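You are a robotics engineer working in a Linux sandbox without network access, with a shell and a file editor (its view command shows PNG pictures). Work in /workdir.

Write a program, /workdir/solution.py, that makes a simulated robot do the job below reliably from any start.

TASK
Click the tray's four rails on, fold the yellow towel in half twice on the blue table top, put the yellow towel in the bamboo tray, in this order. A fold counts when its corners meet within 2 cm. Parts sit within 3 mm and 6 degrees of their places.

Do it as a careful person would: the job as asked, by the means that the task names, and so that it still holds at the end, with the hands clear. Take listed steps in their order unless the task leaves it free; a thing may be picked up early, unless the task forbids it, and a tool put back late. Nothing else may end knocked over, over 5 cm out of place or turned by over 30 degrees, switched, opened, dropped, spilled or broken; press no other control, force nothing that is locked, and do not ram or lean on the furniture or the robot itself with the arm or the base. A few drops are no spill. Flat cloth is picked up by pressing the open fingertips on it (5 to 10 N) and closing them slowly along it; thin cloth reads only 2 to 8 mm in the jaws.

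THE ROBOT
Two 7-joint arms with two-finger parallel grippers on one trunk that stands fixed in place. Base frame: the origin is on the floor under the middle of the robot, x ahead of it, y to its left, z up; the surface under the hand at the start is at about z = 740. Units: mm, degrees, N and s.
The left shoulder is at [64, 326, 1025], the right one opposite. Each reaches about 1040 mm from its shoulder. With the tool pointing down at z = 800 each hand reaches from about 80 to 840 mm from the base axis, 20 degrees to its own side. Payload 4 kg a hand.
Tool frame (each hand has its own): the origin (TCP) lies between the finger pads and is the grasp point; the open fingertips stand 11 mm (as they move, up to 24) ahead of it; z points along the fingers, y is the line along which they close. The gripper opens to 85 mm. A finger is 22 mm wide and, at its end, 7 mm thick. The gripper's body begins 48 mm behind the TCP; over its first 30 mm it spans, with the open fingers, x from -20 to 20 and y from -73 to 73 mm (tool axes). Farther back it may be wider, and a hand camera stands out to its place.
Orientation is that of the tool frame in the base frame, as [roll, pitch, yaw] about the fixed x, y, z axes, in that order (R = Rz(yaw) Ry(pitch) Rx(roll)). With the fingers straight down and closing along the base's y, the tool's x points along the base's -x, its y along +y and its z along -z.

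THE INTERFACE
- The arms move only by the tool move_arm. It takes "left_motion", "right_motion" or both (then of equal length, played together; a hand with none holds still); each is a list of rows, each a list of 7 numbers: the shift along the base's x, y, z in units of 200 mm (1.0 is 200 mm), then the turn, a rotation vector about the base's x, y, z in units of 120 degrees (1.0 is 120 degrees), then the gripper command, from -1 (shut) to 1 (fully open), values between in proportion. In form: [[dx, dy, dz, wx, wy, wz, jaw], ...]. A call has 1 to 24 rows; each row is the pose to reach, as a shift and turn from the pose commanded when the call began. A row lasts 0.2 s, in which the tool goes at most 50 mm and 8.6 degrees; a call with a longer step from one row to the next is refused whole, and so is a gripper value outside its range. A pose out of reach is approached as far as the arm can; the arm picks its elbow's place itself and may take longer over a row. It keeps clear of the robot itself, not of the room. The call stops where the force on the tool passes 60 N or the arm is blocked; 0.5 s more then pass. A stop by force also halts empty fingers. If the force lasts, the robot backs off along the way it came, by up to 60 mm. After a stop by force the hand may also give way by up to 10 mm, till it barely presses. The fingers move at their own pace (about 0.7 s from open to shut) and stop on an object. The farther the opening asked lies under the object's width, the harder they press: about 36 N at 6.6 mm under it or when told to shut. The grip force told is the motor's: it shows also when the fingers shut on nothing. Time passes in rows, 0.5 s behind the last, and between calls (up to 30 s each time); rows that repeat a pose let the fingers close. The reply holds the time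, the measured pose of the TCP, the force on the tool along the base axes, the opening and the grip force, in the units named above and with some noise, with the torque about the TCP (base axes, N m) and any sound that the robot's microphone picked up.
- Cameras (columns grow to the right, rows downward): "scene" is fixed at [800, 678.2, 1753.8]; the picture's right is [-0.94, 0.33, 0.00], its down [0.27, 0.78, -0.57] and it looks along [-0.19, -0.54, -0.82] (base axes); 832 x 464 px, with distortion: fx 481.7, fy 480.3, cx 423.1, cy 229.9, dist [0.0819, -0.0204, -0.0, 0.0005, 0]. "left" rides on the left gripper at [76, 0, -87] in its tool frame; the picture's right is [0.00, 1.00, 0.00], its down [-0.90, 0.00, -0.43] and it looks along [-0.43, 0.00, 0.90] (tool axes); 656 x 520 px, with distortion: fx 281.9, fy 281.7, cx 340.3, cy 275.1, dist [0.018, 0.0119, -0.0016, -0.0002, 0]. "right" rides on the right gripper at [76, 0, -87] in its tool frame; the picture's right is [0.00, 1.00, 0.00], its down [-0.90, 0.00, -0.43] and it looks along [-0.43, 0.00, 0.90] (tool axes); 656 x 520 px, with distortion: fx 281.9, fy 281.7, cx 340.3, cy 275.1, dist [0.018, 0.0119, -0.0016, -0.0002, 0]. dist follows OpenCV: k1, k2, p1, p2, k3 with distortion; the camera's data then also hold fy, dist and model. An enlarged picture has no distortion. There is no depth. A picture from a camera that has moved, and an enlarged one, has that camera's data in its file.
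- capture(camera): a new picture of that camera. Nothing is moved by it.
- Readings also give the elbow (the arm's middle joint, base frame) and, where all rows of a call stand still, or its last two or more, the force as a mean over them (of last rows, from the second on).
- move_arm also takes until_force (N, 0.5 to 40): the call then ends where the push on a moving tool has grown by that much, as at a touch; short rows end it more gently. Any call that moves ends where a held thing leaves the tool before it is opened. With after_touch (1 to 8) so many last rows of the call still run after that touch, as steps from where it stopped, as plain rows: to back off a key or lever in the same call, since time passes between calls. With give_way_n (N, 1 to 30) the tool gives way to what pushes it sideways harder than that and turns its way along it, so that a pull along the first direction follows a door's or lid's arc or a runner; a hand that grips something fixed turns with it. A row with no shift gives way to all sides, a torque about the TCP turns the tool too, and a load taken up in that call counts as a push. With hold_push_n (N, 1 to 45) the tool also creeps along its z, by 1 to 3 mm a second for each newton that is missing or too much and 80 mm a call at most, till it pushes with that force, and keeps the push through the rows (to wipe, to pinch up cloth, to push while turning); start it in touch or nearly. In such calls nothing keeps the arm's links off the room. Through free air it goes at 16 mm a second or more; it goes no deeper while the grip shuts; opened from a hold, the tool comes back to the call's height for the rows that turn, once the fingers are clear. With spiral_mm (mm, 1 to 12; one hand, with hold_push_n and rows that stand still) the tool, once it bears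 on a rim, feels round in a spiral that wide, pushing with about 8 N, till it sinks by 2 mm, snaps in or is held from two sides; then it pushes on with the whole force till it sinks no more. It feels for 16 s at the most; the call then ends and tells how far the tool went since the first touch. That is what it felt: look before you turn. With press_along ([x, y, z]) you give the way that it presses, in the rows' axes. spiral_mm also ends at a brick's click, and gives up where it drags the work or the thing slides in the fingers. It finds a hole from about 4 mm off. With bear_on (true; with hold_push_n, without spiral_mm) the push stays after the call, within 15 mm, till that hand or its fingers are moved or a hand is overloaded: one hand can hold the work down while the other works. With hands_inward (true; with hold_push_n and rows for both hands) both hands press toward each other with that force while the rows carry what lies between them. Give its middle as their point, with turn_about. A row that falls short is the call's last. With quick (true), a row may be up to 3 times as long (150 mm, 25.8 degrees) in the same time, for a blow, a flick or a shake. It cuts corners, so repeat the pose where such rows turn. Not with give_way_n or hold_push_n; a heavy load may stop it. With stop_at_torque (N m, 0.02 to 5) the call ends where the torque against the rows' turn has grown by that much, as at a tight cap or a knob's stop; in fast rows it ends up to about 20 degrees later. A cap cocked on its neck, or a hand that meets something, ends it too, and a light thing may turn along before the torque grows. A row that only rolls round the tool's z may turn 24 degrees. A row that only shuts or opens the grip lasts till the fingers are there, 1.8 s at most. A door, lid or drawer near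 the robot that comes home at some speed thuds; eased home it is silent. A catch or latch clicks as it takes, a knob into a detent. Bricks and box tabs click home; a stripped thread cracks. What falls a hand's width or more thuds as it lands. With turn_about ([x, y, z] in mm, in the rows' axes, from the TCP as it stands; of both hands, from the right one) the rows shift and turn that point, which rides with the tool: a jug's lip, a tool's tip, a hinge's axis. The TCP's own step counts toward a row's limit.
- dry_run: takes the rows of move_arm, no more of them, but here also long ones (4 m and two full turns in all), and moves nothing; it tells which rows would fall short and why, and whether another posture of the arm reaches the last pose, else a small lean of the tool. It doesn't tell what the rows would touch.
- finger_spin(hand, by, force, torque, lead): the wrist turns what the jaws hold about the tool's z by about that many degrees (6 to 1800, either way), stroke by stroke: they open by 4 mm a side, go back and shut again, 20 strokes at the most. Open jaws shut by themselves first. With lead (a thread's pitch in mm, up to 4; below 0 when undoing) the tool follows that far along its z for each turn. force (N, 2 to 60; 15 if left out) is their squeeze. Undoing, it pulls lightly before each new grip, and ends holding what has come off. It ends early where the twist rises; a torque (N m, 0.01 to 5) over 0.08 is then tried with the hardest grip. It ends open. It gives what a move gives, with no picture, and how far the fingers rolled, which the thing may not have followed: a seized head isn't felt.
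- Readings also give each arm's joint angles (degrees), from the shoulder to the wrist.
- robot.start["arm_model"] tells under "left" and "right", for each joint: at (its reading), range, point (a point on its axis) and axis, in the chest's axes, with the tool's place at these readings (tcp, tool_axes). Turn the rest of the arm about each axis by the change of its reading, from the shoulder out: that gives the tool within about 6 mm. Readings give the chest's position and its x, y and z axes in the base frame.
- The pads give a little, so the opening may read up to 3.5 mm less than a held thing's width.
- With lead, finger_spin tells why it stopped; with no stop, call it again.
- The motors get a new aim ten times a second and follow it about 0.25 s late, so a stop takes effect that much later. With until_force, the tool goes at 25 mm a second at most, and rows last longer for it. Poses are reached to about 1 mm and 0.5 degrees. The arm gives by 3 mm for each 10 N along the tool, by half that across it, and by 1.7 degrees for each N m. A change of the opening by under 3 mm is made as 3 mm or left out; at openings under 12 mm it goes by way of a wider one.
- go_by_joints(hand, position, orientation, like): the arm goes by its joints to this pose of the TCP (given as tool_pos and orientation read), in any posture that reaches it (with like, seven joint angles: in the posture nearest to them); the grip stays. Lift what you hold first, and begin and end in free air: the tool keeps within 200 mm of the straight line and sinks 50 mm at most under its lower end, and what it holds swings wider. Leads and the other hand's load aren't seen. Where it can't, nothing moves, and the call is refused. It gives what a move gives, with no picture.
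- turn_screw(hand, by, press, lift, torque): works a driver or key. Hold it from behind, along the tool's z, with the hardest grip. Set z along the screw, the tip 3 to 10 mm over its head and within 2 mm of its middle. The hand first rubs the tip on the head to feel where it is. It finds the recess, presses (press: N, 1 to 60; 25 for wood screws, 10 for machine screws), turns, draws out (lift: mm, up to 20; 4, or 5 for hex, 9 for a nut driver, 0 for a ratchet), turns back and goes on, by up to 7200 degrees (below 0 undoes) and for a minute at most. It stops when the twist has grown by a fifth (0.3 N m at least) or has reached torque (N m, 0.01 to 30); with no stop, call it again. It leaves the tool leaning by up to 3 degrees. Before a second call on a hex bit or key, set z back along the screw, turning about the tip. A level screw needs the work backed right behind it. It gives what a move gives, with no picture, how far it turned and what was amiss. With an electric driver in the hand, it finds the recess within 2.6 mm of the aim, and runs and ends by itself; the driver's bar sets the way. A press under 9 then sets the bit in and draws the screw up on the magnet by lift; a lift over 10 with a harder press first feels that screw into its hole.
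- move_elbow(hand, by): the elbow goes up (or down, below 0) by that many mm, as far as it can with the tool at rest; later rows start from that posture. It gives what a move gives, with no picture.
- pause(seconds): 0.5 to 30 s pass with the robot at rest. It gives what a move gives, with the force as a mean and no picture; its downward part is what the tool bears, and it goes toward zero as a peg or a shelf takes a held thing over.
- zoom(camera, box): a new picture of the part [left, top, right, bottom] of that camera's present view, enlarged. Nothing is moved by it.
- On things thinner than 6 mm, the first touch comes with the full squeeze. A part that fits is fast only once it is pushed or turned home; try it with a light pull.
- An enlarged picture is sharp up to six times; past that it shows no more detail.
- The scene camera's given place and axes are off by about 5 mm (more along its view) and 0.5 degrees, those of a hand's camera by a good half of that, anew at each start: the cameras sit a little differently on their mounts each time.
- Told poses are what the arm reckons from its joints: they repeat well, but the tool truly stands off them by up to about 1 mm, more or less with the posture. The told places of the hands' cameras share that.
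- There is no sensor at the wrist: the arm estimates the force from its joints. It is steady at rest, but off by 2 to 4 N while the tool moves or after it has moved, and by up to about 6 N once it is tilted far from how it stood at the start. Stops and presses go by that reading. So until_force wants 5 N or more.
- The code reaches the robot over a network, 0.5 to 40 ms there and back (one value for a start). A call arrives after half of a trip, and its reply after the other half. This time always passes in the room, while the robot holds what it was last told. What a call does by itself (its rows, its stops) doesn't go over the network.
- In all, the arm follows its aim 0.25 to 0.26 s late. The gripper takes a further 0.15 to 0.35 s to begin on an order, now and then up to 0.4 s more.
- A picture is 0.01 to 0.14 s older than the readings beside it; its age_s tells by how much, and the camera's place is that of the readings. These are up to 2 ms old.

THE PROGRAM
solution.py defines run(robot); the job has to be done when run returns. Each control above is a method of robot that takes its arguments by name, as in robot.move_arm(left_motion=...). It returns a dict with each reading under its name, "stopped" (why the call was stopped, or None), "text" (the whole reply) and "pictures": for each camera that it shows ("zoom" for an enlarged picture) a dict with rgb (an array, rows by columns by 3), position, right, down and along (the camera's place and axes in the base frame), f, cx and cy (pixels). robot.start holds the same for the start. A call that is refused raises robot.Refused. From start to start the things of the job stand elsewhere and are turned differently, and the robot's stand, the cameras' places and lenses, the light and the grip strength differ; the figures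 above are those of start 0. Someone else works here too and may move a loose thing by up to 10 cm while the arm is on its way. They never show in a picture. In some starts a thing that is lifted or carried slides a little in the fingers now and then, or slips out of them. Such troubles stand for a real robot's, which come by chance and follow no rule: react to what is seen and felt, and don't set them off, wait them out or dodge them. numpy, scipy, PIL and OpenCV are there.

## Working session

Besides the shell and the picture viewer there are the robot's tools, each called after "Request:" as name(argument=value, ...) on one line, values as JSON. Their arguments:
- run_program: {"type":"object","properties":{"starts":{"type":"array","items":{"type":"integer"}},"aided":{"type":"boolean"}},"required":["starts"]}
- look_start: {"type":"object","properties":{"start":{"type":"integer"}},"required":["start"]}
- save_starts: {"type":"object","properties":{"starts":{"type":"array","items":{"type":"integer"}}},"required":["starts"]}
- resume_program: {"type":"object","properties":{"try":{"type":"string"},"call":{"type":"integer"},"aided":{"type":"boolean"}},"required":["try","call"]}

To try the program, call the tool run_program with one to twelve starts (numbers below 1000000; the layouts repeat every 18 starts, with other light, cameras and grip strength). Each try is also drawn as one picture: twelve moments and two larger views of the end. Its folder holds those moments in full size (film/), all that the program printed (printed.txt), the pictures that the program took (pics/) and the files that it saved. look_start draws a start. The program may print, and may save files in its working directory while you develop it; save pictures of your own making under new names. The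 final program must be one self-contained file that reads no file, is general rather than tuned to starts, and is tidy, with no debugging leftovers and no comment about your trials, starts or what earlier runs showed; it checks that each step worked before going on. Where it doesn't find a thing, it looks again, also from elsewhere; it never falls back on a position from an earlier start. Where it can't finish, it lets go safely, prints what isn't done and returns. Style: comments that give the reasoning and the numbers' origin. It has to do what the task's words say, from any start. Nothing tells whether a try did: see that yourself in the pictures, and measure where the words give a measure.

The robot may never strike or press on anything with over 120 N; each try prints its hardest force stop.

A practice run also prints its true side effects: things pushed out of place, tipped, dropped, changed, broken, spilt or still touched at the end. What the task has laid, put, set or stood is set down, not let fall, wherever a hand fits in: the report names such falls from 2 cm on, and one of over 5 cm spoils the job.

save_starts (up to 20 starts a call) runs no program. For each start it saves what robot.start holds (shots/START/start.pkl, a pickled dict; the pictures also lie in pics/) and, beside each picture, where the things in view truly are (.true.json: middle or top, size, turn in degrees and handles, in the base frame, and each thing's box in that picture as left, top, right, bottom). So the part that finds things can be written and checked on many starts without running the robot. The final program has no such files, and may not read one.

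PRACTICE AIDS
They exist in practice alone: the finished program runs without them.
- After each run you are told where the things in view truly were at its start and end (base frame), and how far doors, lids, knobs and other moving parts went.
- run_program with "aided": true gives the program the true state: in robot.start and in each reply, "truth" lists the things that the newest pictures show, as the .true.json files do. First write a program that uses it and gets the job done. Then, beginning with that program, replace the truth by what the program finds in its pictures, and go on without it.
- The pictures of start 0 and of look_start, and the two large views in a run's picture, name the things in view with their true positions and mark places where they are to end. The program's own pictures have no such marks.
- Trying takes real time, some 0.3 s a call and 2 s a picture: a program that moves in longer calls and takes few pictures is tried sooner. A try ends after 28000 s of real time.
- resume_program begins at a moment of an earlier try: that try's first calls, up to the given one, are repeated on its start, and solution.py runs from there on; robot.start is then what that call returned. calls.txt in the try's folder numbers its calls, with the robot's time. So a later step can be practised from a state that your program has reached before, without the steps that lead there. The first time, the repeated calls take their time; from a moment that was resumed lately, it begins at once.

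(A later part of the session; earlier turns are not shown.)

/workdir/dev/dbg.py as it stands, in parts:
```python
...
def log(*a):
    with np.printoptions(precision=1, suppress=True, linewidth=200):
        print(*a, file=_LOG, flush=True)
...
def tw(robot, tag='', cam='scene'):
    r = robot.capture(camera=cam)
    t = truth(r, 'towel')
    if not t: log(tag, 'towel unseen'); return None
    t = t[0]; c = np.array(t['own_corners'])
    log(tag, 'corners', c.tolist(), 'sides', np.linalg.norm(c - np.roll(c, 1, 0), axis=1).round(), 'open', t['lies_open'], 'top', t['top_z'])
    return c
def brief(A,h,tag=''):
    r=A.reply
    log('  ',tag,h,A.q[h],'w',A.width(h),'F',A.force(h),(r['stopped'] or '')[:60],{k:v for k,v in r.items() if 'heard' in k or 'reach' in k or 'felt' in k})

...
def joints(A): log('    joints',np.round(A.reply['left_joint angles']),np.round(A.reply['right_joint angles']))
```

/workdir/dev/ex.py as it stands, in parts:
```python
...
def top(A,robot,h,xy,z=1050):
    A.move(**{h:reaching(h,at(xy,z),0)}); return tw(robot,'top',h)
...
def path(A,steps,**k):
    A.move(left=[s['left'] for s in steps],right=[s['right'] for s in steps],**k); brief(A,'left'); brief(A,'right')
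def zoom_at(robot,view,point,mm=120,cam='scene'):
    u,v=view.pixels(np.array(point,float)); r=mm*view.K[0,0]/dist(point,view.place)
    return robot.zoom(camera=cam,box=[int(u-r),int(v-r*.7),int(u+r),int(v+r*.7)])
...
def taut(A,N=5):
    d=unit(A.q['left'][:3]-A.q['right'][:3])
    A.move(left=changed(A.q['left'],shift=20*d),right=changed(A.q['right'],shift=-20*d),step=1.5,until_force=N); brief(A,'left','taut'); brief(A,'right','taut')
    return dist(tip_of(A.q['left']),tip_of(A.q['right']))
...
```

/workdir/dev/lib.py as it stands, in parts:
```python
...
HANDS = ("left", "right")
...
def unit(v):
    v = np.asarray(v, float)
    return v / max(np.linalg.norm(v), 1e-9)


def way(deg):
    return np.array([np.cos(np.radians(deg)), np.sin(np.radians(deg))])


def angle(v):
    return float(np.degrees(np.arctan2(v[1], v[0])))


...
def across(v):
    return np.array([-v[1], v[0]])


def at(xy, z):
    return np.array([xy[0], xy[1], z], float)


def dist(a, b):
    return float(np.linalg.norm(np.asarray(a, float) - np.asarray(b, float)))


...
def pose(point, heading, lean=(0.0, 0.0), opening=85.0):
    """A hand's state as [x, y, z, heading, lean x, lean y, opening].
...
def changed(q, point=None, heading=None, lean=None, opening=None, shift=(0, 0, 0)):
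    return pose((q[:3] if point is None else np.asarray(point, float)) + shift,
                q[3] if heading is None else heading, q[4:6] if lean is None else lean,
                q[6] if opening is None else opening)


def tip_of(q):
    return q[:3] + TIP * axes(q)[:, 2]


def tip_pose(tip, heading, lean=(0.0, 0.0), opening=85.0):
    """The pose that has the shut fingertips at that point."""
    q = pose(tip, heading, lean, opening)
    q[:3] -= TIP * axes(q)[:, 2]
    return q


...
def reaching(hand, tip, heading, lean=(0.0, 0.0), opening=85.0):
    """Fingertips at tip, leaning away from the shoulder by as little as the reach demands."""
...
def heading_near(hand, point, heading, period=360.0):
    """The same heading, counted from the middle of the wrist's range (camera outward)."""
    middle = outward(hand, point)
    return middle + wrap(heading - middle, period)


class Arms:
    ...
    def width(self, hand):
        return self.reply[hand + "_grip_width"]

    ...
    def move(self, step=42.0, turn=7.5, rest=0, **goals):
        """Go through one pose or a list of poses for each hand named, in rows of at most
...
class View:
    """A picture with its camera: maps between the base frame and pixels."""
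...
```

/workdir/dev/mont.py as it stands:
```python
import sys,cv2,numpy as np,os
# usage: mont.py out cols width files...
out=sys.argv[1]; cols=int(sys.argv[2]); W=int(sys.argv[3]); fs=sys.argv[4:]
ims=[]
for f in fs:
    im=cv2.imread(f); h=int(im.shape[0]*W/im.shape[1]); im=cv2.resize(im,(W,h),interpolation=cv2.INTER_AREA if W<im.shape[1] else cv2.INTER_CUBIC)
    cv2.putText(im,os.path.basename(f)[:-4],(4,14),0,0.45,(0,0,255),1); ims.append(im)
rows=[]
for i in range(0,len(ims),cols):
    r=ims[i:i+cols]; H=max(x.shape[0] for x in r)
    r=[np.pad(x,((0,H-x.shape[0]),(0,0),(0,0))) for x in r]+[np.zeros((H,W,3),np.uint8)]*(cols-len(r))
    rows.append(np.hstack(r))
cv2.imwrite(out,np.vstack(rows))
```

```bash
cd /workdir; R=$(ls -d runs/* | tail -1); cat $R/log.txt; python3 dev/mont.py pics/m.png 5 390 $R/pics/*.png
```

```text
start corners [[686.0, 424.0, 746.0], [674.0, -24.0, 752.0], [659.0, -30.0, 742.0], [671.0, 420.0, 758.0]] sides [ 20. 448.  19. 450.] open 0.51 top 758.0
   shut right [593.9  -3.8 766.   -0.1   0.5   0.5   0. ] w 3.6 F [-0.8  0.2  7. ]  {}
pinched corners [[683.0, 404.0, 746.0], [653.0, -40.0, 757.0], [639.0, -44.0, 745.0], [668.0, 399.0, 759.0]] sides [ 20. 445.  19. 444.] open 0.48 top 767.0
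    right [ 554.1   -3.  1222.2   -0.1   15.     9.9    0. ] w 3.6 F [ 0.4 -0.5  0. ]  {}
hang corners [[634.0, -17.0, 775.0], [593.0, -54.0, 1211.0], [576.0, -46.0, 1217.0], [629.0, 2.0, 797.0]] sides [ 29. 439.  20. 426.] open 0.06 top 1227.0
L 413.3663922445662
half corners [[635.0, -43.0, 746.0], [608.0, 146.0, 960.0], [602.0, 151.0, 963.0], [606.0, 2.0, 741.0]] sides [ 54. 287.   8. 267.] open 0.17 top 973.0
30 corners [[635.0, -43.0, 747.0], [594.0, -24.0, 837.0], [580.0, -19.0, 850.0], [606.0, 2.0, 741.0]] sides [ 54. 101.  20. 114.] open 0.15 top 871.0
down corners [[634.0, -48.0, 741.0], [602.0, -32.0, 767.0], [594.0, -42.0, 770.0], [607.0, 1.0, 741.0]] sides [56. 44. 13. 53.] open 0.16 top 798.0
   touch right [561.2   3.  771.    0.2   0.4   0.5   0. ] w 3.6 F [-1.4 -1.3  1.4] stopped in row 5 (right hand): the force on the tool changed {}
   opened right [560.2   2.3 766.1   0.1   0.4   0.3  50. ] w 50.4 F [-0.9 -1.   4.6]  {}
top corners [[615.0, -31.0, 741.0], [606.0, -29.0, 762.0], [589.0, -35.0, 769.0], [607.0, 5.0, 741.0]] sides [37. 23. 19. 52.] open 0.17 top 797.0
   shut right [533.4  31.4 769.8  -0.1   0.5   0.1   0. ] w 6.5 F [-1.2 -1.7  7.1]  {}
pinched corners [[617.0, -27.0, 741.0], [606.0, -19.0, 765.0], [585.0, -25.0, 770.0], [608.0, 18.0, 741.0]] sides [46. 28. 22. 57.] open 0.15 top 793.0
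    right [ 557.6   59.1 1048.2   -0.1    1.2    0.6    0. ] w 5.0 F [-2.2  0.8 -1.1]  {}
hang corners [[592.0, -9.0, 925.0], [600.0, 10.0, 961.0], [588.0, 1.0, 967.0], [592.0, 28.0, 902.0]] sides [44. 41. 16. 70.] open 0.1 top 1046.0
over corners [[712.0, -96.0, 928.0], [705.0, -108.0, 962.0], [720.0, -109.0, 971.0], [689.0, -123.0, 904.0]] sides [43. 37. 18. 75.] open 0.1 top 1054.0
in corners [[579.0, -194.0, 792.0], [560.0, -225.0, 803.0], [570.0, -224.0, 810.0], [573.0, -178.0, 770.0]] sides [28. 38. 12. 61.] open 0.12 top 813.0
   touch right [ 549.4 -305.9  784.7  132.9   -0.1    0.     0. ] w 5.0 F [1.3 0.1 1.9] stopped in row 3 (right hand): the force on the tool changed {}
   opened right [ 549.1 -304.9  776.   132.9    0.     0.1   50. ] w 50.0 F [ 1.2 -0.3  2.6]  {}
top corners [[587.0, -174.0, 781.0], [570.0, -202.0, 797.0], [578.0, -204.0, 805.0], [583.0, -165.0, 758.0]] sides [25. 36. 11. 61.] open 0.14 top 813.0
```

View /workdir/pics/m.png

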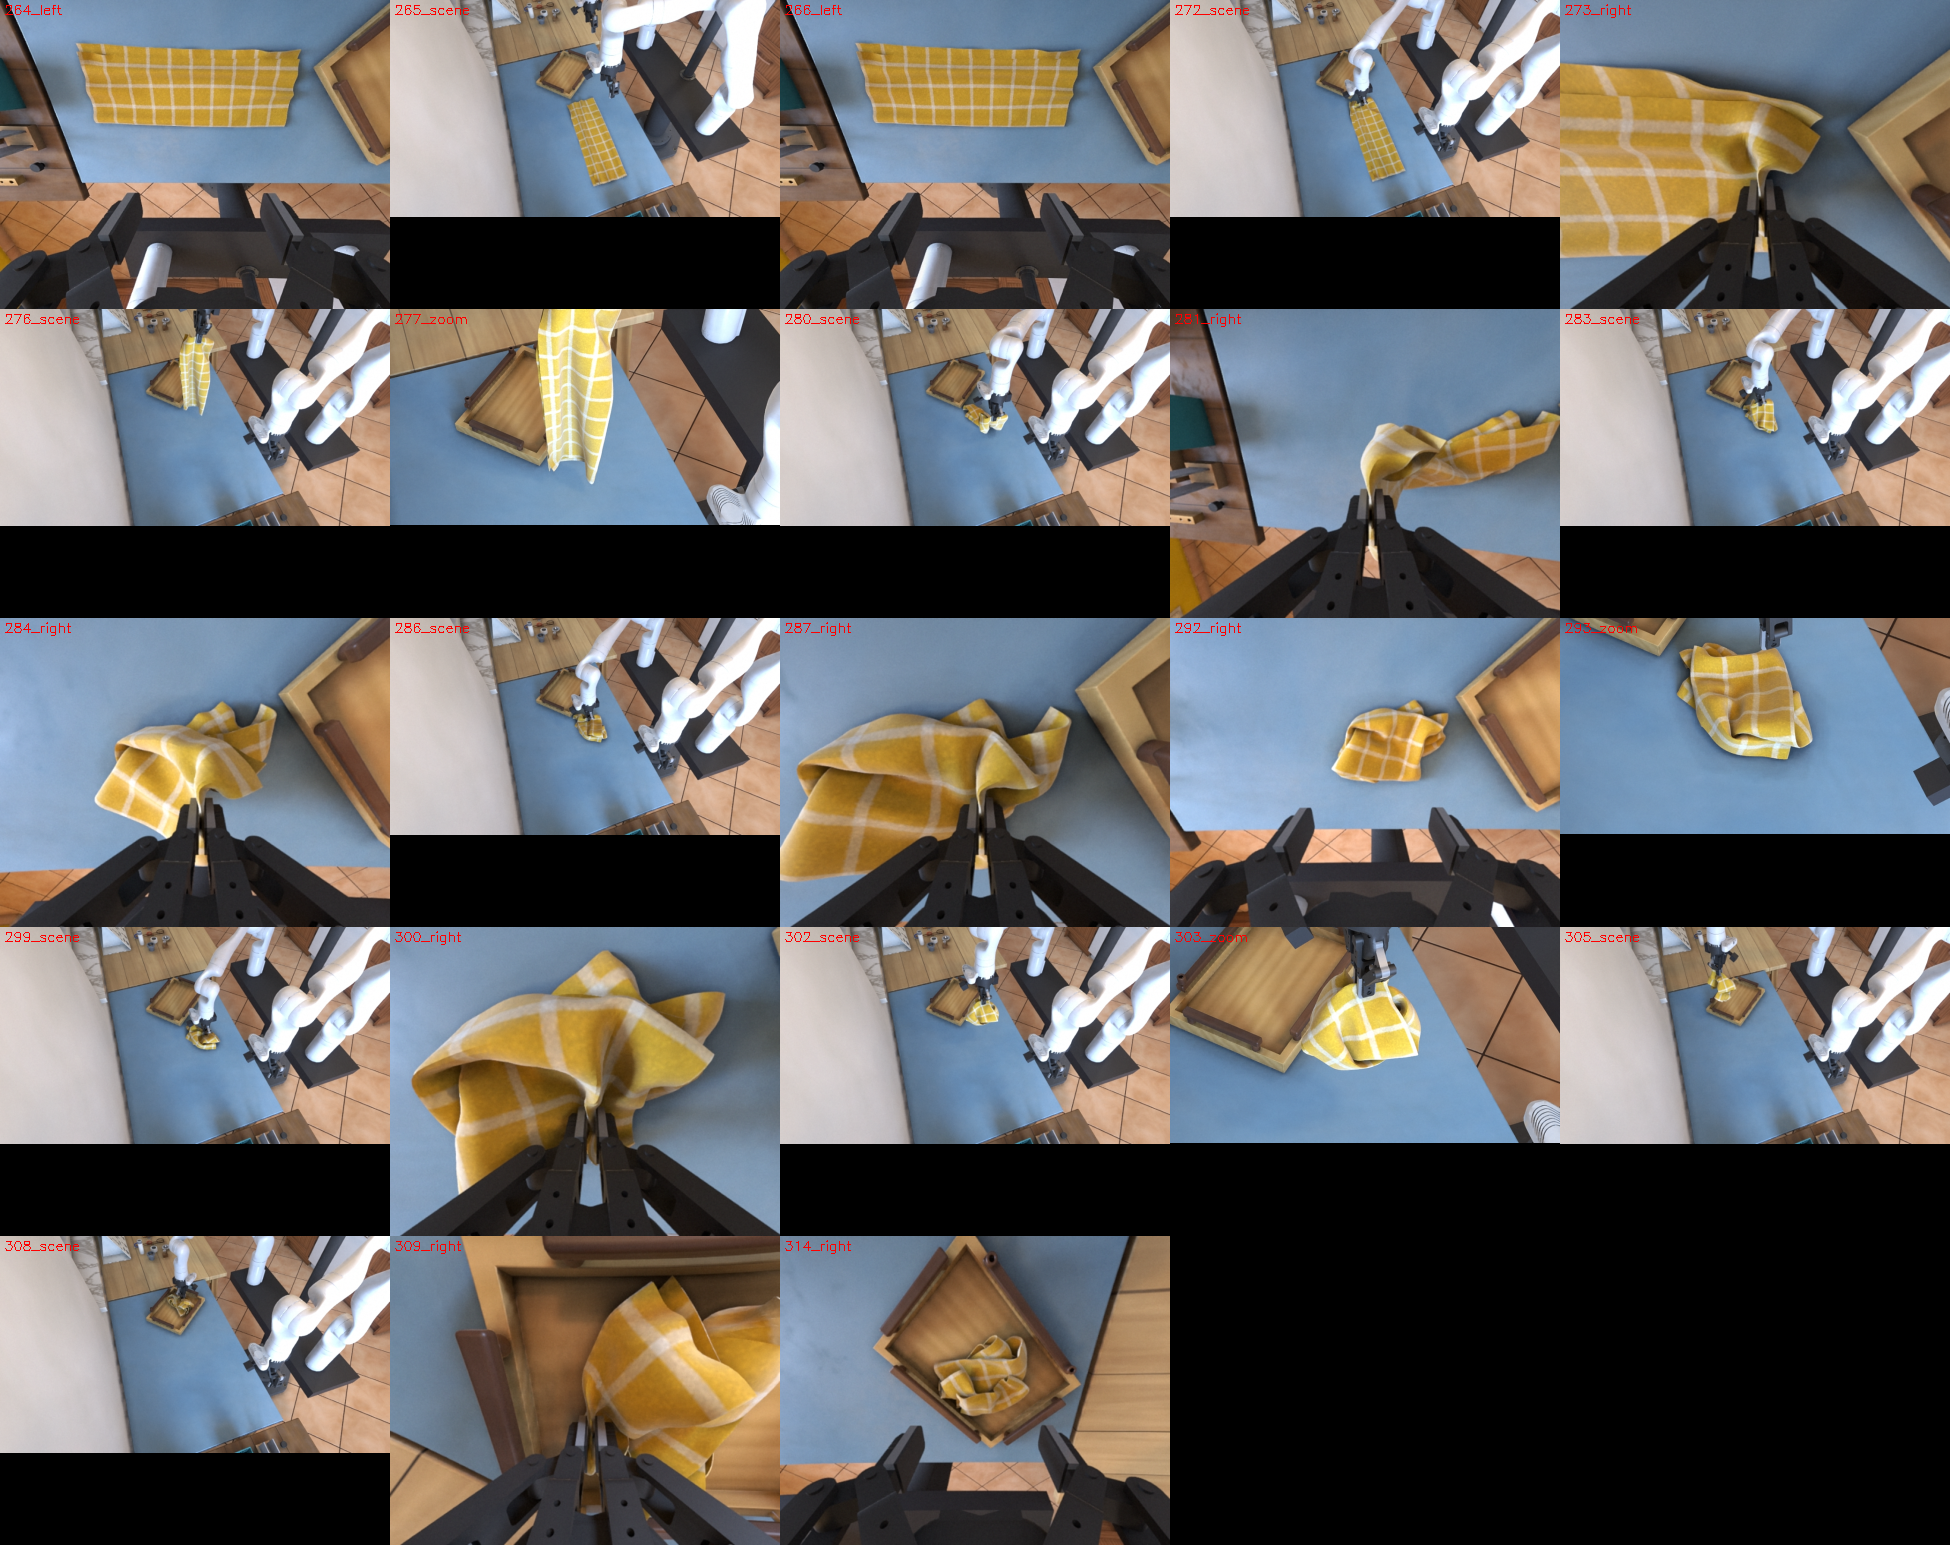

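```bash
cd /workdir; cat >> dev/ex.py <<'E'
SPAN,INSET,ALONG=50,29,22
def pair(mid,dirn,gap,z,flip,opening=0):
    d=way(dirn); mid=np.array(mid,float)
    return dict(left=reaching('left',at(mid+d*gap/2,z),dirn+flip['left'],opening=opening),right=reaching('right',at(mid-d*gap/2,z),dirn+flip['right'],opening=opening))
def grab(A,L,R,n,flip,push=7):
    e=unit(L-R); mid=(L+R)/2+INSET*n; gap=dist(L,R)-2*ALONG
    P=lambda z:pair(mid,angle(e),gap,z,flip,SPAN)
    A.move(**P(850)); brief(A,'left'); brief(A,'right'); joints(A)
    A.move(**P(750))
    A.move(left=A.q['left'],right=A.q['right'],rest=6,hold_push_n=push); brief(A,'left','down'); brief(A,'right','down')
    A.move(**{h:[changed(A.q[h],opening=w) for w in np.linspace(SPAN-3,0,10)] for h in HANDS},rest=2,hold_push_n=push); brief(A,'left','shut'); brief(A,'right','shut')
    return mid,angle(e),gap
def iron(A,hands,out,push=6,span=64):
    A.move(**{h:A.q[h] for h in hands},rest=8,hold_push_n=push)
    for h in hands: brief(A,h,'down')
    A.move(**{h:[changed(A.q[h],opening=w,shift=at(out,0)*(w-A.width(h))/2) for w in np.linspace(8,span,14)] for h in hands},rest=2,hold_push_n=push)
    for h in hands: brief(A,h,'opened')
    A.move(**{h:changed(A.q[h],shift=(0,0,70)) for h in hands})
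def sfold(A,robot,held,free,D,xh,y,flip):
    c=tw(robot,'start'); L,R=c[held[0],:2].mean(0),c[held[1],:2].mean(0)
    if len(held)>2: R=held[2]
    n=across(unit(L-R))
    mid,dirn,gap=grab(A,L,R,n,flip); tw(robot,'pinched'); robot.capture(camera='left'); robot.capture(camera='right')
    s=INSET+SPAN/2; Lh=D-s
    P=lambda x,z:pair([x,y],90,gap,z,flip)
    path(A,[pair(mid+n*100,dirn,gap,900,flip),pair([540,y],(dirn+90)/2,gap,740+Lh,flip),P(560,780+Lh)],step=25); tw(robot,'hang')
    g=taut(A); log(gap,g); gap=g-2
    path(A,[P(xh,770+Lh)],step=20); tw(robot,'taut'); robot.capture(camera='left')
    Rr=D/2-s
    path(A,[P(xh,740+Lh),P(xh-D/2+5,745+Rr+12)],step=15); c=tw(robot,'half'); robot.capture(camera='left'); robot.capture(camera='right')
    B=c[free[0],:2].mean(0); log('B',B)
    xc=B[0]-D/2; y=B[1]-ALONG-gap/2
    path(A,[P(xc+Rr*np.cos(a),747+Rr*np.sin(a)) for a in np.radians([75,60,45,30,15,3])],step=15); tw(robot,'down'); robot.capture(camera='left')
    iron(A,HANDS,np.array([1.,0]))
    A.move(right=pose([450,-280,1020],0))
    return top(A,robot,'left',[xh-D/4-20,y],950)
E
cat > dev/e12.py <<'E'
def run(robot):
    A = Arms(robot); A.q['right'][3]=0; A.q['left'][3]=0
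    flip=dict(left=0,right=0)
    c=sfold(A,robot,([2],[1]),([3],[0]),460,660,130,flip)
    R=c[[0,1],:2].mean(0)-[228,0]
    c=sfold(A,robot,([0,1],[0,1],R),([2,3],),320,640,130,flip)
E
cat dev/lib.py dev/tray.py dev/dbg.py dev/ex.py dev/e12.py > solution.py
```

```text
(no output)
```

Request:
resume_program(try="014_start0", call=185, aided=true)

```text
start 0: the program ran to its end; ended at 437 s after 58 calls; force stops 0; side effects: none; picture: runs/017_start0/film.png
truly, at the start (base frame, mm): bamboo tray middle [610.0, -247.0, 758.0], turned 133.0 degrees; long tray rail middle [459.0, 405.0, 747.0], turned 127.0 degrees; long tray rail middle [460.0, 184.0, 747.0], turned -9.0 degrees; short tray rail middle [704.0, 421.0, 747.0], turned 152.0 degrees; short tray rail middle [584.0, 247.0, 747.0], turned -49.0 degrees; yellow towel middle [619.0, 59.0, 760.0], its own corners [[558.0, 159.0, 741.0], [555.0, 16.0, 741.0], [733.0, -3.0, 741.0], [679.0, 187.0, 741.0]], 22% lying open; blue table top top [670.0, 35.0, 740.0], turned 90.0 degrees; bamboo tray top [610.0, -247.0, 748.0], turned -47.0 degrees; cutlery divider middle [475.0, 610.0, 795.0], turned -90.0 degrees; cutlery divider middle [511.0, 610.0, 795.0], turned -90.0 degrees; divider packing middle [493.0, 610.0, 752.0], turned -90.0 degrees; drain bung middle [413.0, 610.0, 751.0], turned -90.0 degrees
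truly, at the end (base frame, mm): bamboo tray middle [611.0, -247.0, 758.0], turned 133.0 degrees; long tray rail middle [684.0, -324.0, 789.0], turned 133.0 degrees; long tray rail middle [539.0, -169.0, 779.0], turned 133.0 degrees; short tray rail middle [506.0, -344.0, 780.0], turned -47.0 degrees; short tray rail middle [716.0, -149.0, 779.0], turned -47.0 degrees; yellow towel middle [598.0, 180.0, 756.0], its own corners [[672.0, 130.0, 758.0], [597.0, 266.0, 746.0], [638.0, 281.0, 742.0], [640.0, 256.0, 742.0]], 21% lying open; blue table top top [670.0, 35.0, 740.0], turned 90.0 degrees; bamboo tray top [611.0, -247.0, 748.0], turned -47.0 degrees
```

```bash
cd /workdir; R=$(ls -d runs/* | tail -1); cat $R/log.txt; python3 dev/mont.py pics/m.png 5 390 $R/pics/*.png
```

```text
start corners [[366.0, 413.0, 741.0], [378.0, -21.0, 741.0], [651.0, -45.0, 741.0], [662.0, 402.0, 757.0]] sides [297. 434. 274. 447.] open 0.9 top 760.0
    left [631.1 -14.  873.4  -5.2   0.3   0.2  50. ] w 50.0 F [-2.3  0.3  0.1]  {}
    right [402.2   6.5 873.3  -4.8  -0.4   0.1  50. ] w 50.4 F [-0.8 -0.3  0.4]  {}
    joints [ 31.  58.   0.  43.   0.  78. -26.] [ 40.  34.  -6.  94.   4.  52. -52.]
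   down left [632.5 -14.4 762.4  -4.7   0.3  -0.2  50. ] w 50.4 F [-1.7  1.8  7.2]  {}
   down right [403.    5.9 762.3  -5.2   0.3  -0.2  50. ] w 50.8 F [-0.6 -1.5  8. ]  {}
   shut left [633.8 -14.4 765.7  -4.6   0.2  -0.3   0. ] w 3.2 F [-2.6  1.8  7.1]  {}
   shut right [404.3   6.4 765.5  -5.2   0.5   0.1   0. ] w 3.6 F [ 0.7 -1.5  7.9]  {}
pinched corners [[372.0, 407.0, 741.0], [383.0, -10.0, 741.0], [655.0, -29.0, 741.0], [673.0, 381.0, 757.0]] sides [303. 417. 273. 411.] open 0.89 top 761.0
    left [ 557.3  245.4 1209.9   89.8    5.9   -0.7    0. ] w 2.9 F [-2.1  0.2 -1.2]  {}
    right [ 555.1   11.9 1208.8   89.9   13.4    9.     0. ] w 2.5 F [ 0.1 -0.5 -1.3]  {}
hang corners [[595.0, -19.0, 779.0], [566.0, -2.0, 1166.0], [571.0, 269.0, 1173.0], [539.0, 250.0, 786.0]] sides [275. 388. 271. 389.] open 0.08 top 1202.0
   taut left [ 557.7  252.5 1209.3   89.7    5.9   -0.8    0. ] w 2.9 F [-2.6 -3.5  0.5] stopped in row 8 (left hand): the force on the tool changed  {}
   taut right [ 553.5    5.2 1208.7   89.9   13.4    9.     0. ] w 2.5 F [ 0.7  0.9 -0.5] stopped in row 8 (left hand): the force on the tool changed  {}
230.05291459862275 243.24878489707223
    left [ 654.2  251.6 1199.5   90.    14.2   -2.     0. ] w 2.9 F [-1.8 -0.1 -1.1]  {}
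    right [ 651.7    4.5 1197.8   90.    22.4   12.5    0. ] w 2.5 F [ 0.5  2.3 -0.5]  {}
taut corners [[698.0, -22.0, 768.0], [670.0, -7.0, 1157.0], [672.0, 272.0, 1165.0], [666.0, 249.0, 775.0]] sides [273. 390. 279. 391.] open 0.08 top 1193.0
    left [434.8 249.9 957.3  90.    0.1   0.1   0. ] w 2.9 F [0.4 2.5 0.7]  {}
    right [435.4   9.1 956.4  90.1   0.2   0.1   0. ] w 2.5 F [-0.8 -1.4 -0.7]  {}
half corners [[640.0, -50.0, 741.0], [438.0, -11.0, 915.0], [443.0, 272.0, 920.0], [635.0, 260.0, 746.0]] sides [310. 269. 283. 259.] open 0.52 top 949.0
B [635. 260.]
    left [580.6 237.8 779.9  90.1  -0.   -0.    0. ] w 2.9 F [-1.   0.3 -0.2]  {}
    right [580.2  -3.  780.4  90.   -0.2   0.4   0. ] w 2.5 F [-0.4  0.6 -0.8]  {}
down corners [[643.0, -51.0, 741.0], [582.0, -22.0, 742.0], [592.0, 260.0, 744.0], [626.0, 259.0, 746.0]] sides [311.  68. 282.  34.] open 0.47 top 773.0
   down left [581.  237.4 768.1  90.1   0.3   0.    0. ] w 2.9 F [-1.8  0.5  5.5]  {}
   down right [581.3  -1.8 766.8  90.    0.    0.5   0. ] w 2.5 F [-3.1  0.4  7.1]  {}
   opened left [611.9 237.8 760.3  89.9   0.    0.3  64. ] w 64.8 F [-1.6  1.4  5.7]  {}
   opened right [611.5  -2.8 760.1  89.9  -0.4   0.2  64. ] w 64.4 F [-1.2  0.1  4. ]  {}
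top corners [[647.0, -52.0, 741.0], [623.0, -26.0, 742.0], [624.0, 255.0, 743.0], [641.0, 257.0, 744.0]] sides [309.  35. 281.  17.] open 0.47 top 768.0
start corners [[647.0, -52.0, 741.0], [623.0, -26.0, 742.0], [624.0, 255.0, 743.0], [641.0, 257.0, 744.0]] sides [309.  35. 281.  17.] open 0.47 top 768.0
    left [613.3  -9.4 873.4   0.2  -0.    0.   50. ] w 50.0 F [-0.9  0.3 -0.8]  {}
    right [428.7  -9.4 873.8  -0.1   0.1  -0.   50. ] w 50.4 F [ 0.8 -2.4 -2.3]  {}
    joints [ 25.  56. -17.  49.  14.  76. -39.] [ 38.  34.  -4.  92.   3.  53. -44.]
   down left [614.  -11.3 763.7  -0.2  -0.   -0.1  50. ] w 50.4 F [-0.9  2.   6.8]  {}
   down right [429.7 -10.2 760.5  -0.1   0.1   0.1  50. ] w 50.8 F [-1.  -1.8  7.9]  {}
   shut left [615.1 -10.3 767.5   0.2   0.1   0.1   0. ] w 2.9 F [-1.3  0.4  7.6]  {}
   shut right [430.3 -10.9 763.8   0.1  -0.    0.3   0. ] w 0.0 F [ 0.3 -2.3  7.1]  {}
pinched corners [[645.0, -57.0, 741.0], [627.0, -17.0, 741.0], [631.0, 245.0, 745.0], [642.0, 254.0, 746.0]] sides [311.  44. 262.  14.] open 0.45 top 768.0
    left [ 560.5  221.7 1069.7   89.9   -0.3    0.2    0. ] w 2.5 F [-1.  -0.1 -1.6]  {}
    right [ 558.7   38.2 1070.3   89.9    1.7    1.1    0. ] w 0.0 F [-0.4  1.2 -2.4]  {}
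hang corners [[700.0, 61.0, 773.0], [559.0, 236.0, 1036.0], [589.0, 282.0, 799.0], [642.0, 254.0, 745.0]] sides [203. 346. 243.  81.] open 0.22 top 1058.0
   taut left [ 561.   242.  1068.8   89.9   -0.3    0.2    0. ] w 2.5 F [-0.9 -2.  -2.2]  {}
   taut right [ 559.    17.9 1068.8   89.9    1.7    1.1    0. ] w 0.0 F [ 0.8  1.4 -1.3]  {}
184.0 223.72771770098328
    left [ 639.6  241.2 1060.4   90.4   -0.     0.1    0. ] w 2.5 F [-1.8  0.6 -3.3]  {}
    right [ 636.4   16.3 1060.4   89.9    8.8    5.2    0. ] w 0.0 F [-0.3 -0.1  0.6]  {}
taut corners [[674.0, 128.0, 762.0], [638.0, 256.0, 1027.0], [665.0, 305.0, 791.0], [642.0, 254.0, 746.0]] sides [131. 296. 243.  72.] open 0.2 top 1049.0
    left [485.1 241.  887.6  89.8   0.2   0.1   0. ] w 2.5 F [-0.2  2.6 -0.7]  {}
    right [485.   19.8 886.7  90.2   0.2   0.    0. ] w 0.0 F [ 0.6 -0.9 -0.5]  {}
half corners [[673.0, 129.0, 760.0], [484.0, 256.0, 855.0], [641.0, 280.0, 742.0], [643.0, 255.0, 742.0]] sides [131. 247. 195.  25.] open 0.21 top 876.0
B [642.  267.5]
    left [588.1 244.7 776.5  89.9   0.2   0.1   0. ] w 2.5 F [-0.2 -0.4  0.9]  {}
    right [587.9  23.3 777.   89.9  -0.3  -0.1   0. ] w 0.0 F [-1.3 -0.5 -1.3]  {}
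down corners [[672.0, 130.0, 758.0], [593.0, 262.0, 752.0], [640.0, 281.0, 743.0], [642.0, 256.0, 742.0]] sides [131. 154.  51.  25.] open 0.2 top 811.0
   down left [587.9 244.9 771.1  89.9   0.2  -0.    0. ] w 2.9 F [1.  1.3 4.7]  {}
   down right [588.2  23.7 763.8  89.9  -0.2  -0.1   0. ] w 0.0 F [-3.  -3.1  6.7]  {}
   opened left [618.  244.9 764.1  90.   -0.1  -0.2  64. ] w 64.4 F [-1.6  0.   4.7]  {}
   opened right [620.8  23.7 757.4  90.1  -0.2   0.1  64. ] w 64.8 F [-0.6  1.2  5.5]  {}
top corners [[672.0, 130.0, 758.0], [597.0, 266.0, 746.0], [638.0, 281.0, 742.0], [640.0, 256.0, 742.0]] sides [131. 156.  44.  25.] open 0.21 top 812.0
```

View /workdir/pics/m.png

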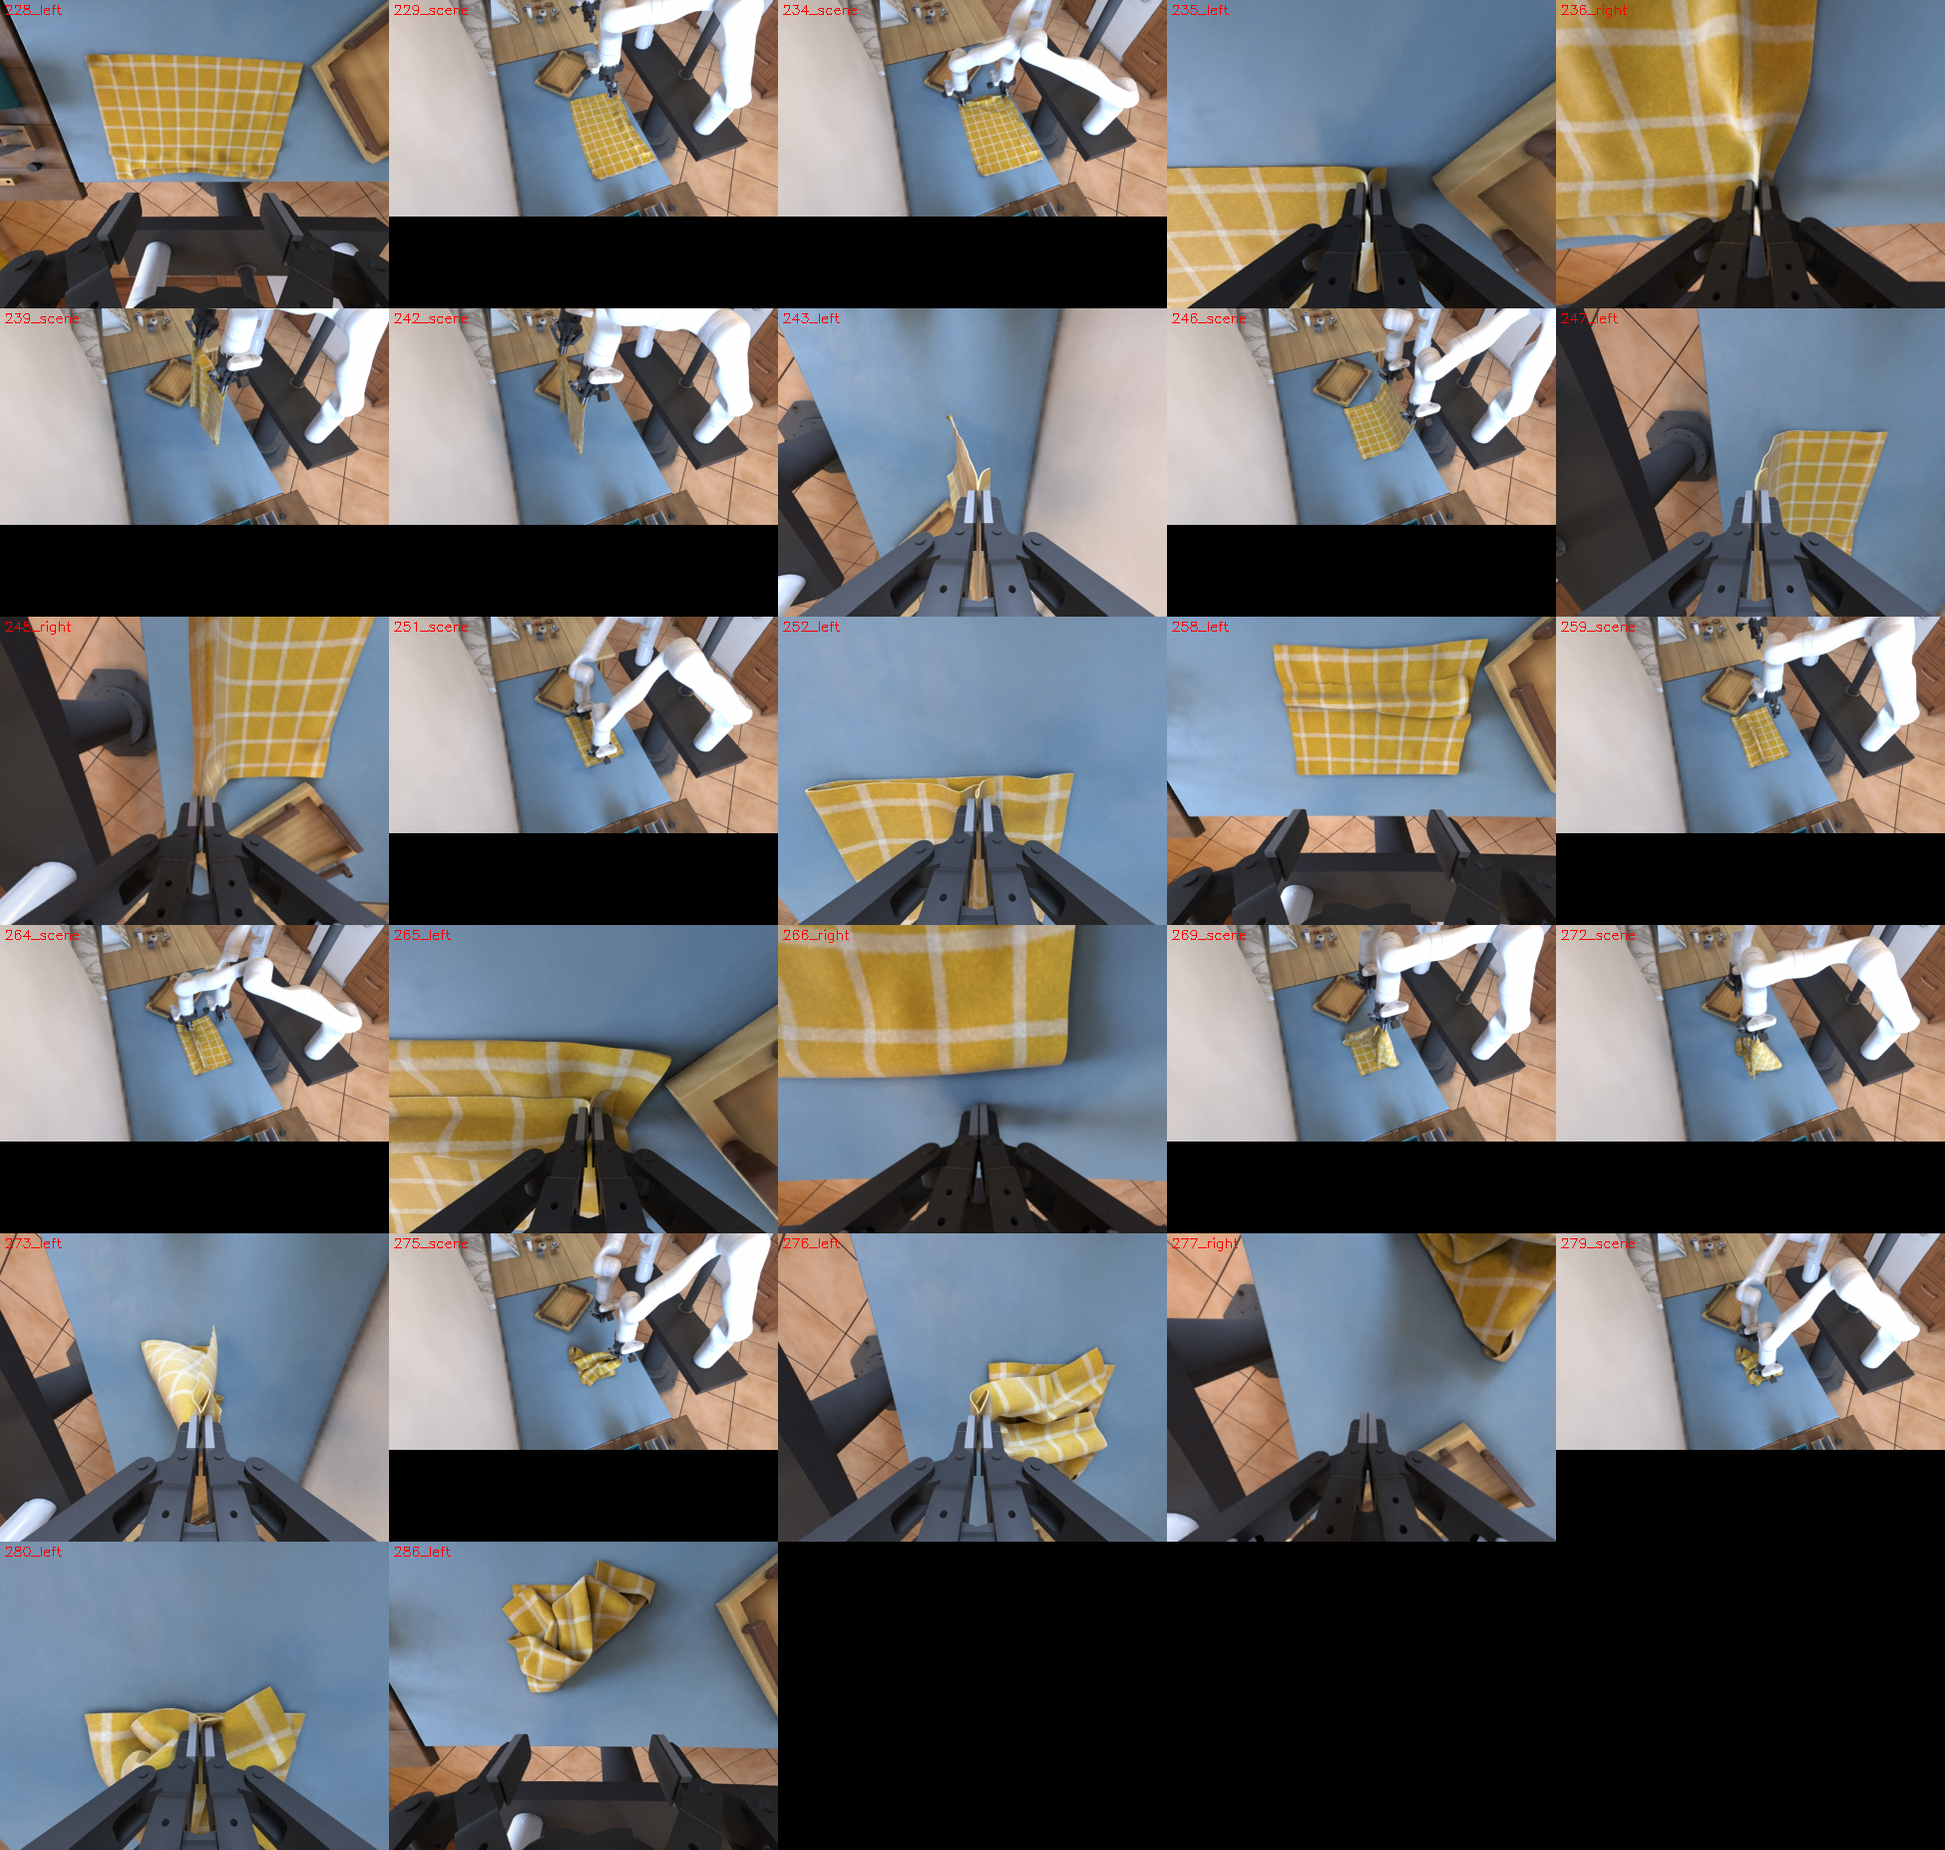

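```bash
cd /workdir; cat >> dev/ex.py <<'E'
def gpinch(A,h,inner,out,span,pin=1.0,tilt=0,push=7,n=10,hd=None):
    """inner: where the inner finger's pad stands; out: toward the hem. tilt>0 lowers the outer finger."""
    inner=np.array(inner,float); out=np.array(out,float)
    hd=heading_near(h,inner,angle(across(out)),180) if hd is None else hd
    Q=lambda w,z: tip_pose(at(inner+out*(span/2-pin*(span-w)/2),z),hd,-tilt*out,w)
    A.move(**{h:Q(span,820)}); A.move(**{h:Q(span,748)})
    A.move(**{h:A.q[h]},rest=6,hold_push_n=push); z=tip_of(A.q[h])[2]
    A.move(**{h:[Q(w,z) for w in np.linspace(span-3,0,n)]},rest=3,hold_push_n=push); brief(A,h,'shut')
def cycle(A,robot,S,h,inner,out,span,tag,**k):
    log('==',tag); out=np.array(out,float)
    gpinch(A,h,inner,out,span,**k); tw(robot,'pinched',h)
    q=A.q[h].copy()
    A.move(**{h:changed(q,shift=(*(-25*out),70))},step=15); brief(A,h,'up'); tw(robot,'up'); zoom_at(robot,S,q[:3],110)
    A.move(**{h:changed(q,shift=(0,0,6))},step=15)
    iron(A,[h],out,span=span+14); tw(robot,'after',h)
E
cat > dev/e13.py <<'E'
def run(robot):
    A = Arms(robot); A.q['right'][3]=0; A.q['left'][3]=0
    r=robot.capture(camera='scene'); S=View(r['pictures']['scene'])
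    A.move(left=pose([450,400,1020],0))
    cycle(A,robot,S,'right',[635,-24+62],[0,-1],50,'both on, sym',pin=0,hd=0)
    A.move(right=pose([450,-280,1020],0))
    cycle(A,robot,S,'left',[648,424-45],[0,1],56,'fence, pinned, tilt 2',pin=1,tilt=2,hd=0)
    cycle(A,robot,S,'left',[665-75,270],[1,0],62,'both on, pinned 10N',pin=1,push=10,hd=90)
    cycle(A,robot,S,'left',[678-45,110],[1,0],56,'fence sym',pin=0,tilt=2,hd=90)
    top(A,robot,'left',[580,190],1000)
E
cat dev/lib.py dev/tray.py dev/dbg.py dev/ex.py dev/e13.py > solution.py
```

```text
(no output)
```

Request:
resume_program(try="015_start0", call=218, aided=true)

```text
start 0: the program ran to its end; ended at 491 s after 57 calls; force stops 0; side effects: none; picture: runs/018_start0/film.png
truly, at the start (base frame, mm): bamboo tray middle [610.0, -247.0, 758.0], turned 133.0 degrees; long tray rail middle [459.0, 405.0, 747.0], turned 127.0 degrees; long tray rail middle [460.0, 184.0, 747.0], turned -9.0 degrees; short tray rail middle [704.0, 421.0, 747.0], turned 152.0 degrees; short tray rail middle [584.0, 247.0, 747.0], turned -49.0 degrees; yellow towel middle [619.0, 59.0, 760.0], its own corners [[558.0, 159.0, 741.0], [555.0, 16.0, 741.0], [733.0, -3.0, 741.0], [679.0, 187.0, 741.0]], 22% lying open; blue table top top [670.0, 35.0, 740.0], turned 90.0 degrees; bamboo tray top [610.0, -247.0, 748.0], turned -47.0 degrees; cutlery divider middle [475.0, 610.0, 795.0], turned -90.0 degrees; cutlery divider middle [511.0, 610.0, 795.0], turned -90.0 degrees; divider packing middle [493.0, 610.0, 752.0], turned -90.0 degrees; drain bung middle [413.0, 610.0, 751.0], turned -90.0 degrees
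truly, at the end (base frame, mm): bamboo tray middle [611.0, -247.0, 758.0], turned 133.0 degrees; long tray rail middle [684.0, -324.0, 789.0], turned 133.0 degrees; long tray rail middle [539.0, -169.0, 779.0], turned 133.0 degrees; short tray rail middle [506.0, -344.0, 780.0], turned -47.0 degrees; short tray rail middle [716.0, -149.0, 779.0], turned -47.0 degrees; yellow towel middle [610.0, 228.0, 747.0], its own corners [[686.0, 440.0, 747.0], [721.0, 44.0, 741.0], [686.0, 95.0, 744.0], [658.0, 398.0, 759.0]], 45% lying open; blue table top top [670.0, 35.0, 740.0], turned 90.0 degrees; bamboo tray top [611.0, -247.0, 748.0], turned -47.0 degrees
```

```bash
cd /workdir; R=$(ls -d runs/* | tail -1); cat $R/log.txt; python3 dev/mont.py pics/m.png 3 500 $(ls $R/pics/*.png | grep -v scene | tail -n +2)
```

```text
== both on, sym
   shut right [635.9  12.  766.6  -0.2   0.1  -0.2   0. ] w 11.5 F [-0.2  0.9  6.5]  {}
pinched corners [[689.0, 409.0, 745.0], [679.0, -9.0, 741.0], [662.0, -10.0, 746.0], [677.0, 402.0, 757.0]] sides [ 18. 418.  18. 412.] open 0.49 top 767.0
   up right [632.9  37.5 830.6  -0.2  -0.3  -0.2   0. ] w 11.5 F [-0.1 -0.5 -0.7]  {}
up corners [[689.0, 409.0, 745.0], [676.0, -7.0, 747.0], [660.0, 37.0, 790.0], [677.0, 402.0, 757.0]] sides [ 18. 416.  64. 367.] open 0.48 top 824.0
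   down right [637.1  12.1 767.   -0.2   0.3   0.3   0. ] w 11.5 F [ 0.3 -1.4  6.7]  {}
   opened right [637.1 -12.5 759.9   0.1   0.3   0.4  64. ] w 65.2 F [-0.9  0.8  6.1]  {}
after corners [[689.0, 407.0, 745.0], [677.0, -41.0, 747.0], [655.0, 21.0, 743.0], [678.0, 398.0, 757.0]] sides [ 19. 448.  66. 378.] open 0.51 top 769.0
== fence, pinned, tilt 2
   shut left [648.7 382.5 766.2  -0.1   0.3  -1.8   0. ] w 2.2 F [0.4 4.3 7. ]  {}
pinched corners [[666.0, 404.0, 750.0], [682.0, -32.0, 746.0], [661.0, 32.0, 743.0], [653.0, 383.0, 765.0]] sides [ 29. 436.  67. 352.] open 0.49 top 770.0
   up left [647.1 354.7 830.2  -0.2  -0.1  -2.    0. ] w 2.2 F [-2.   1.3 -3. ]  {}
up corners [[689.0, 416.0, 750.0], [682.0, -32.0, 746.0], [661.0, 32.0, 743.0], [652.0, 355.0, 829.0]] sides [106. 448.  67. 334.] open 0.49 top 829.0
   down left [649.1 383.3 765.9  -0.1   0.5  -1.7   0. ] w 2.2 F [-1.6  2.2  6.2]  {}
   opened left [650.3 417.1 759.6  -0.1   0.5  -2.   70. ] w 61.9 F [-2.4  0.6  9.8]  {}
after corners [[697.0, 457.0, 747.0], [691.0, 6.0, 746.0], [670.0, 70.0, 743.0], [673.0, 412.0, 758.0]] sides [ 52. 451.  67. 342.] open 0.5 top 770.0
== both on, pinned 10N
   shut left [592.8 269.7 766.5  90.2   0.7   0.1   0. ] w 10.8 F [ 3.8  1.4 10.3]  {}
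pinched corners [[697.0, 433.0, 745.0], [695.0, 23.0, 747.0], [665.0, 83.0, 746.0], [664.0, 397.0, 757.0]] sides [ 50. 410.  67. 314.] open 0.44 top 772.0
   up left [563.1 269.4 829.8  90.2  -0.1   0.2   0. ] w 9.7 F [-1.8 -0.8 -1.1]  {}
up corners [[690.0, 413.0, 745.0], [697.0, 39.0, 744.0], [661.0, 97.0, 742.0], [652.0, 383.0, 756.0]] sides [ 50. 374.  68. 286.] open 0.41 top 827.0
   down left [594.  270.2 769.3  90.1   0.4   0.1   0. ] w 9.4 F [-0.8  0.6  5.5]  {}
   opened left [626.7 270.3 758.2  90.5   0.4   0.3  76. ] w 76.3 F [-2.7  0.6  4.8]  {}
after corners [[690.0, 432.0, 746.0], [696.0, 31.0, 742.0], [666.0, 92.0, 742.0], [657.0, 395.0, 758.0]] sides [ 51. 401.  68. 304.] open 0.45 top 785.0
== fence sym
   shut left [662.5 108.9 765.8  89.9  -2.   -0.1   0. ] w 5.0 F [-0.1  1.6  6.5]  {}
pinched corners [[688.0, 436.0, 746.0], [697.0, 60.0, 766.0], [663.0, 93.0, 744.0], [657.0, 397.0, 758.0]] sides [ 51. 377.  52. 304.] open 0.41 top 781.0
   up left [636.4 110.  830.6  90.   -2.    0.1   0. ] w 5.0 F [-0.5  1.8 -1.7]  {}
up corners [[686.0, 440.0, 747.0], [662.0, 49.0, 825.0], [637.0, 94.0, 809.0], [658.0, 398.0, 759.0]] sides [ 52. 399.  54. 309.] open 0.38 top 834.0
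   down left [662.9 108.8 766.1  89.9  -2.2  -0.4   0. ] w 5.0 F [-3.5  1.6  6.8]  {}
   opened left [694.4 108.4 756.8  89.8  -2.   -0.6  70. ] w 71.3 F [-4.2  1.4  5.4]  {}
after corners [[686.0, 440.0, 747.0], [721.0, 44.0, 741.0], [686.0, 95.0, 744.0], [658.0, 398.0, 759.0]] sides [ 52. 398.  62. 305.] open 0.45 top 779.0
top corners [[686.0, 440.0, 747.0], [721.0, 44.0, 741.0], [686.0, 95.0, 744.0], [658.0, 398.0, 759.0]] sides [ 52. 398.  62. 305.] open 0.45 top 779.0
```

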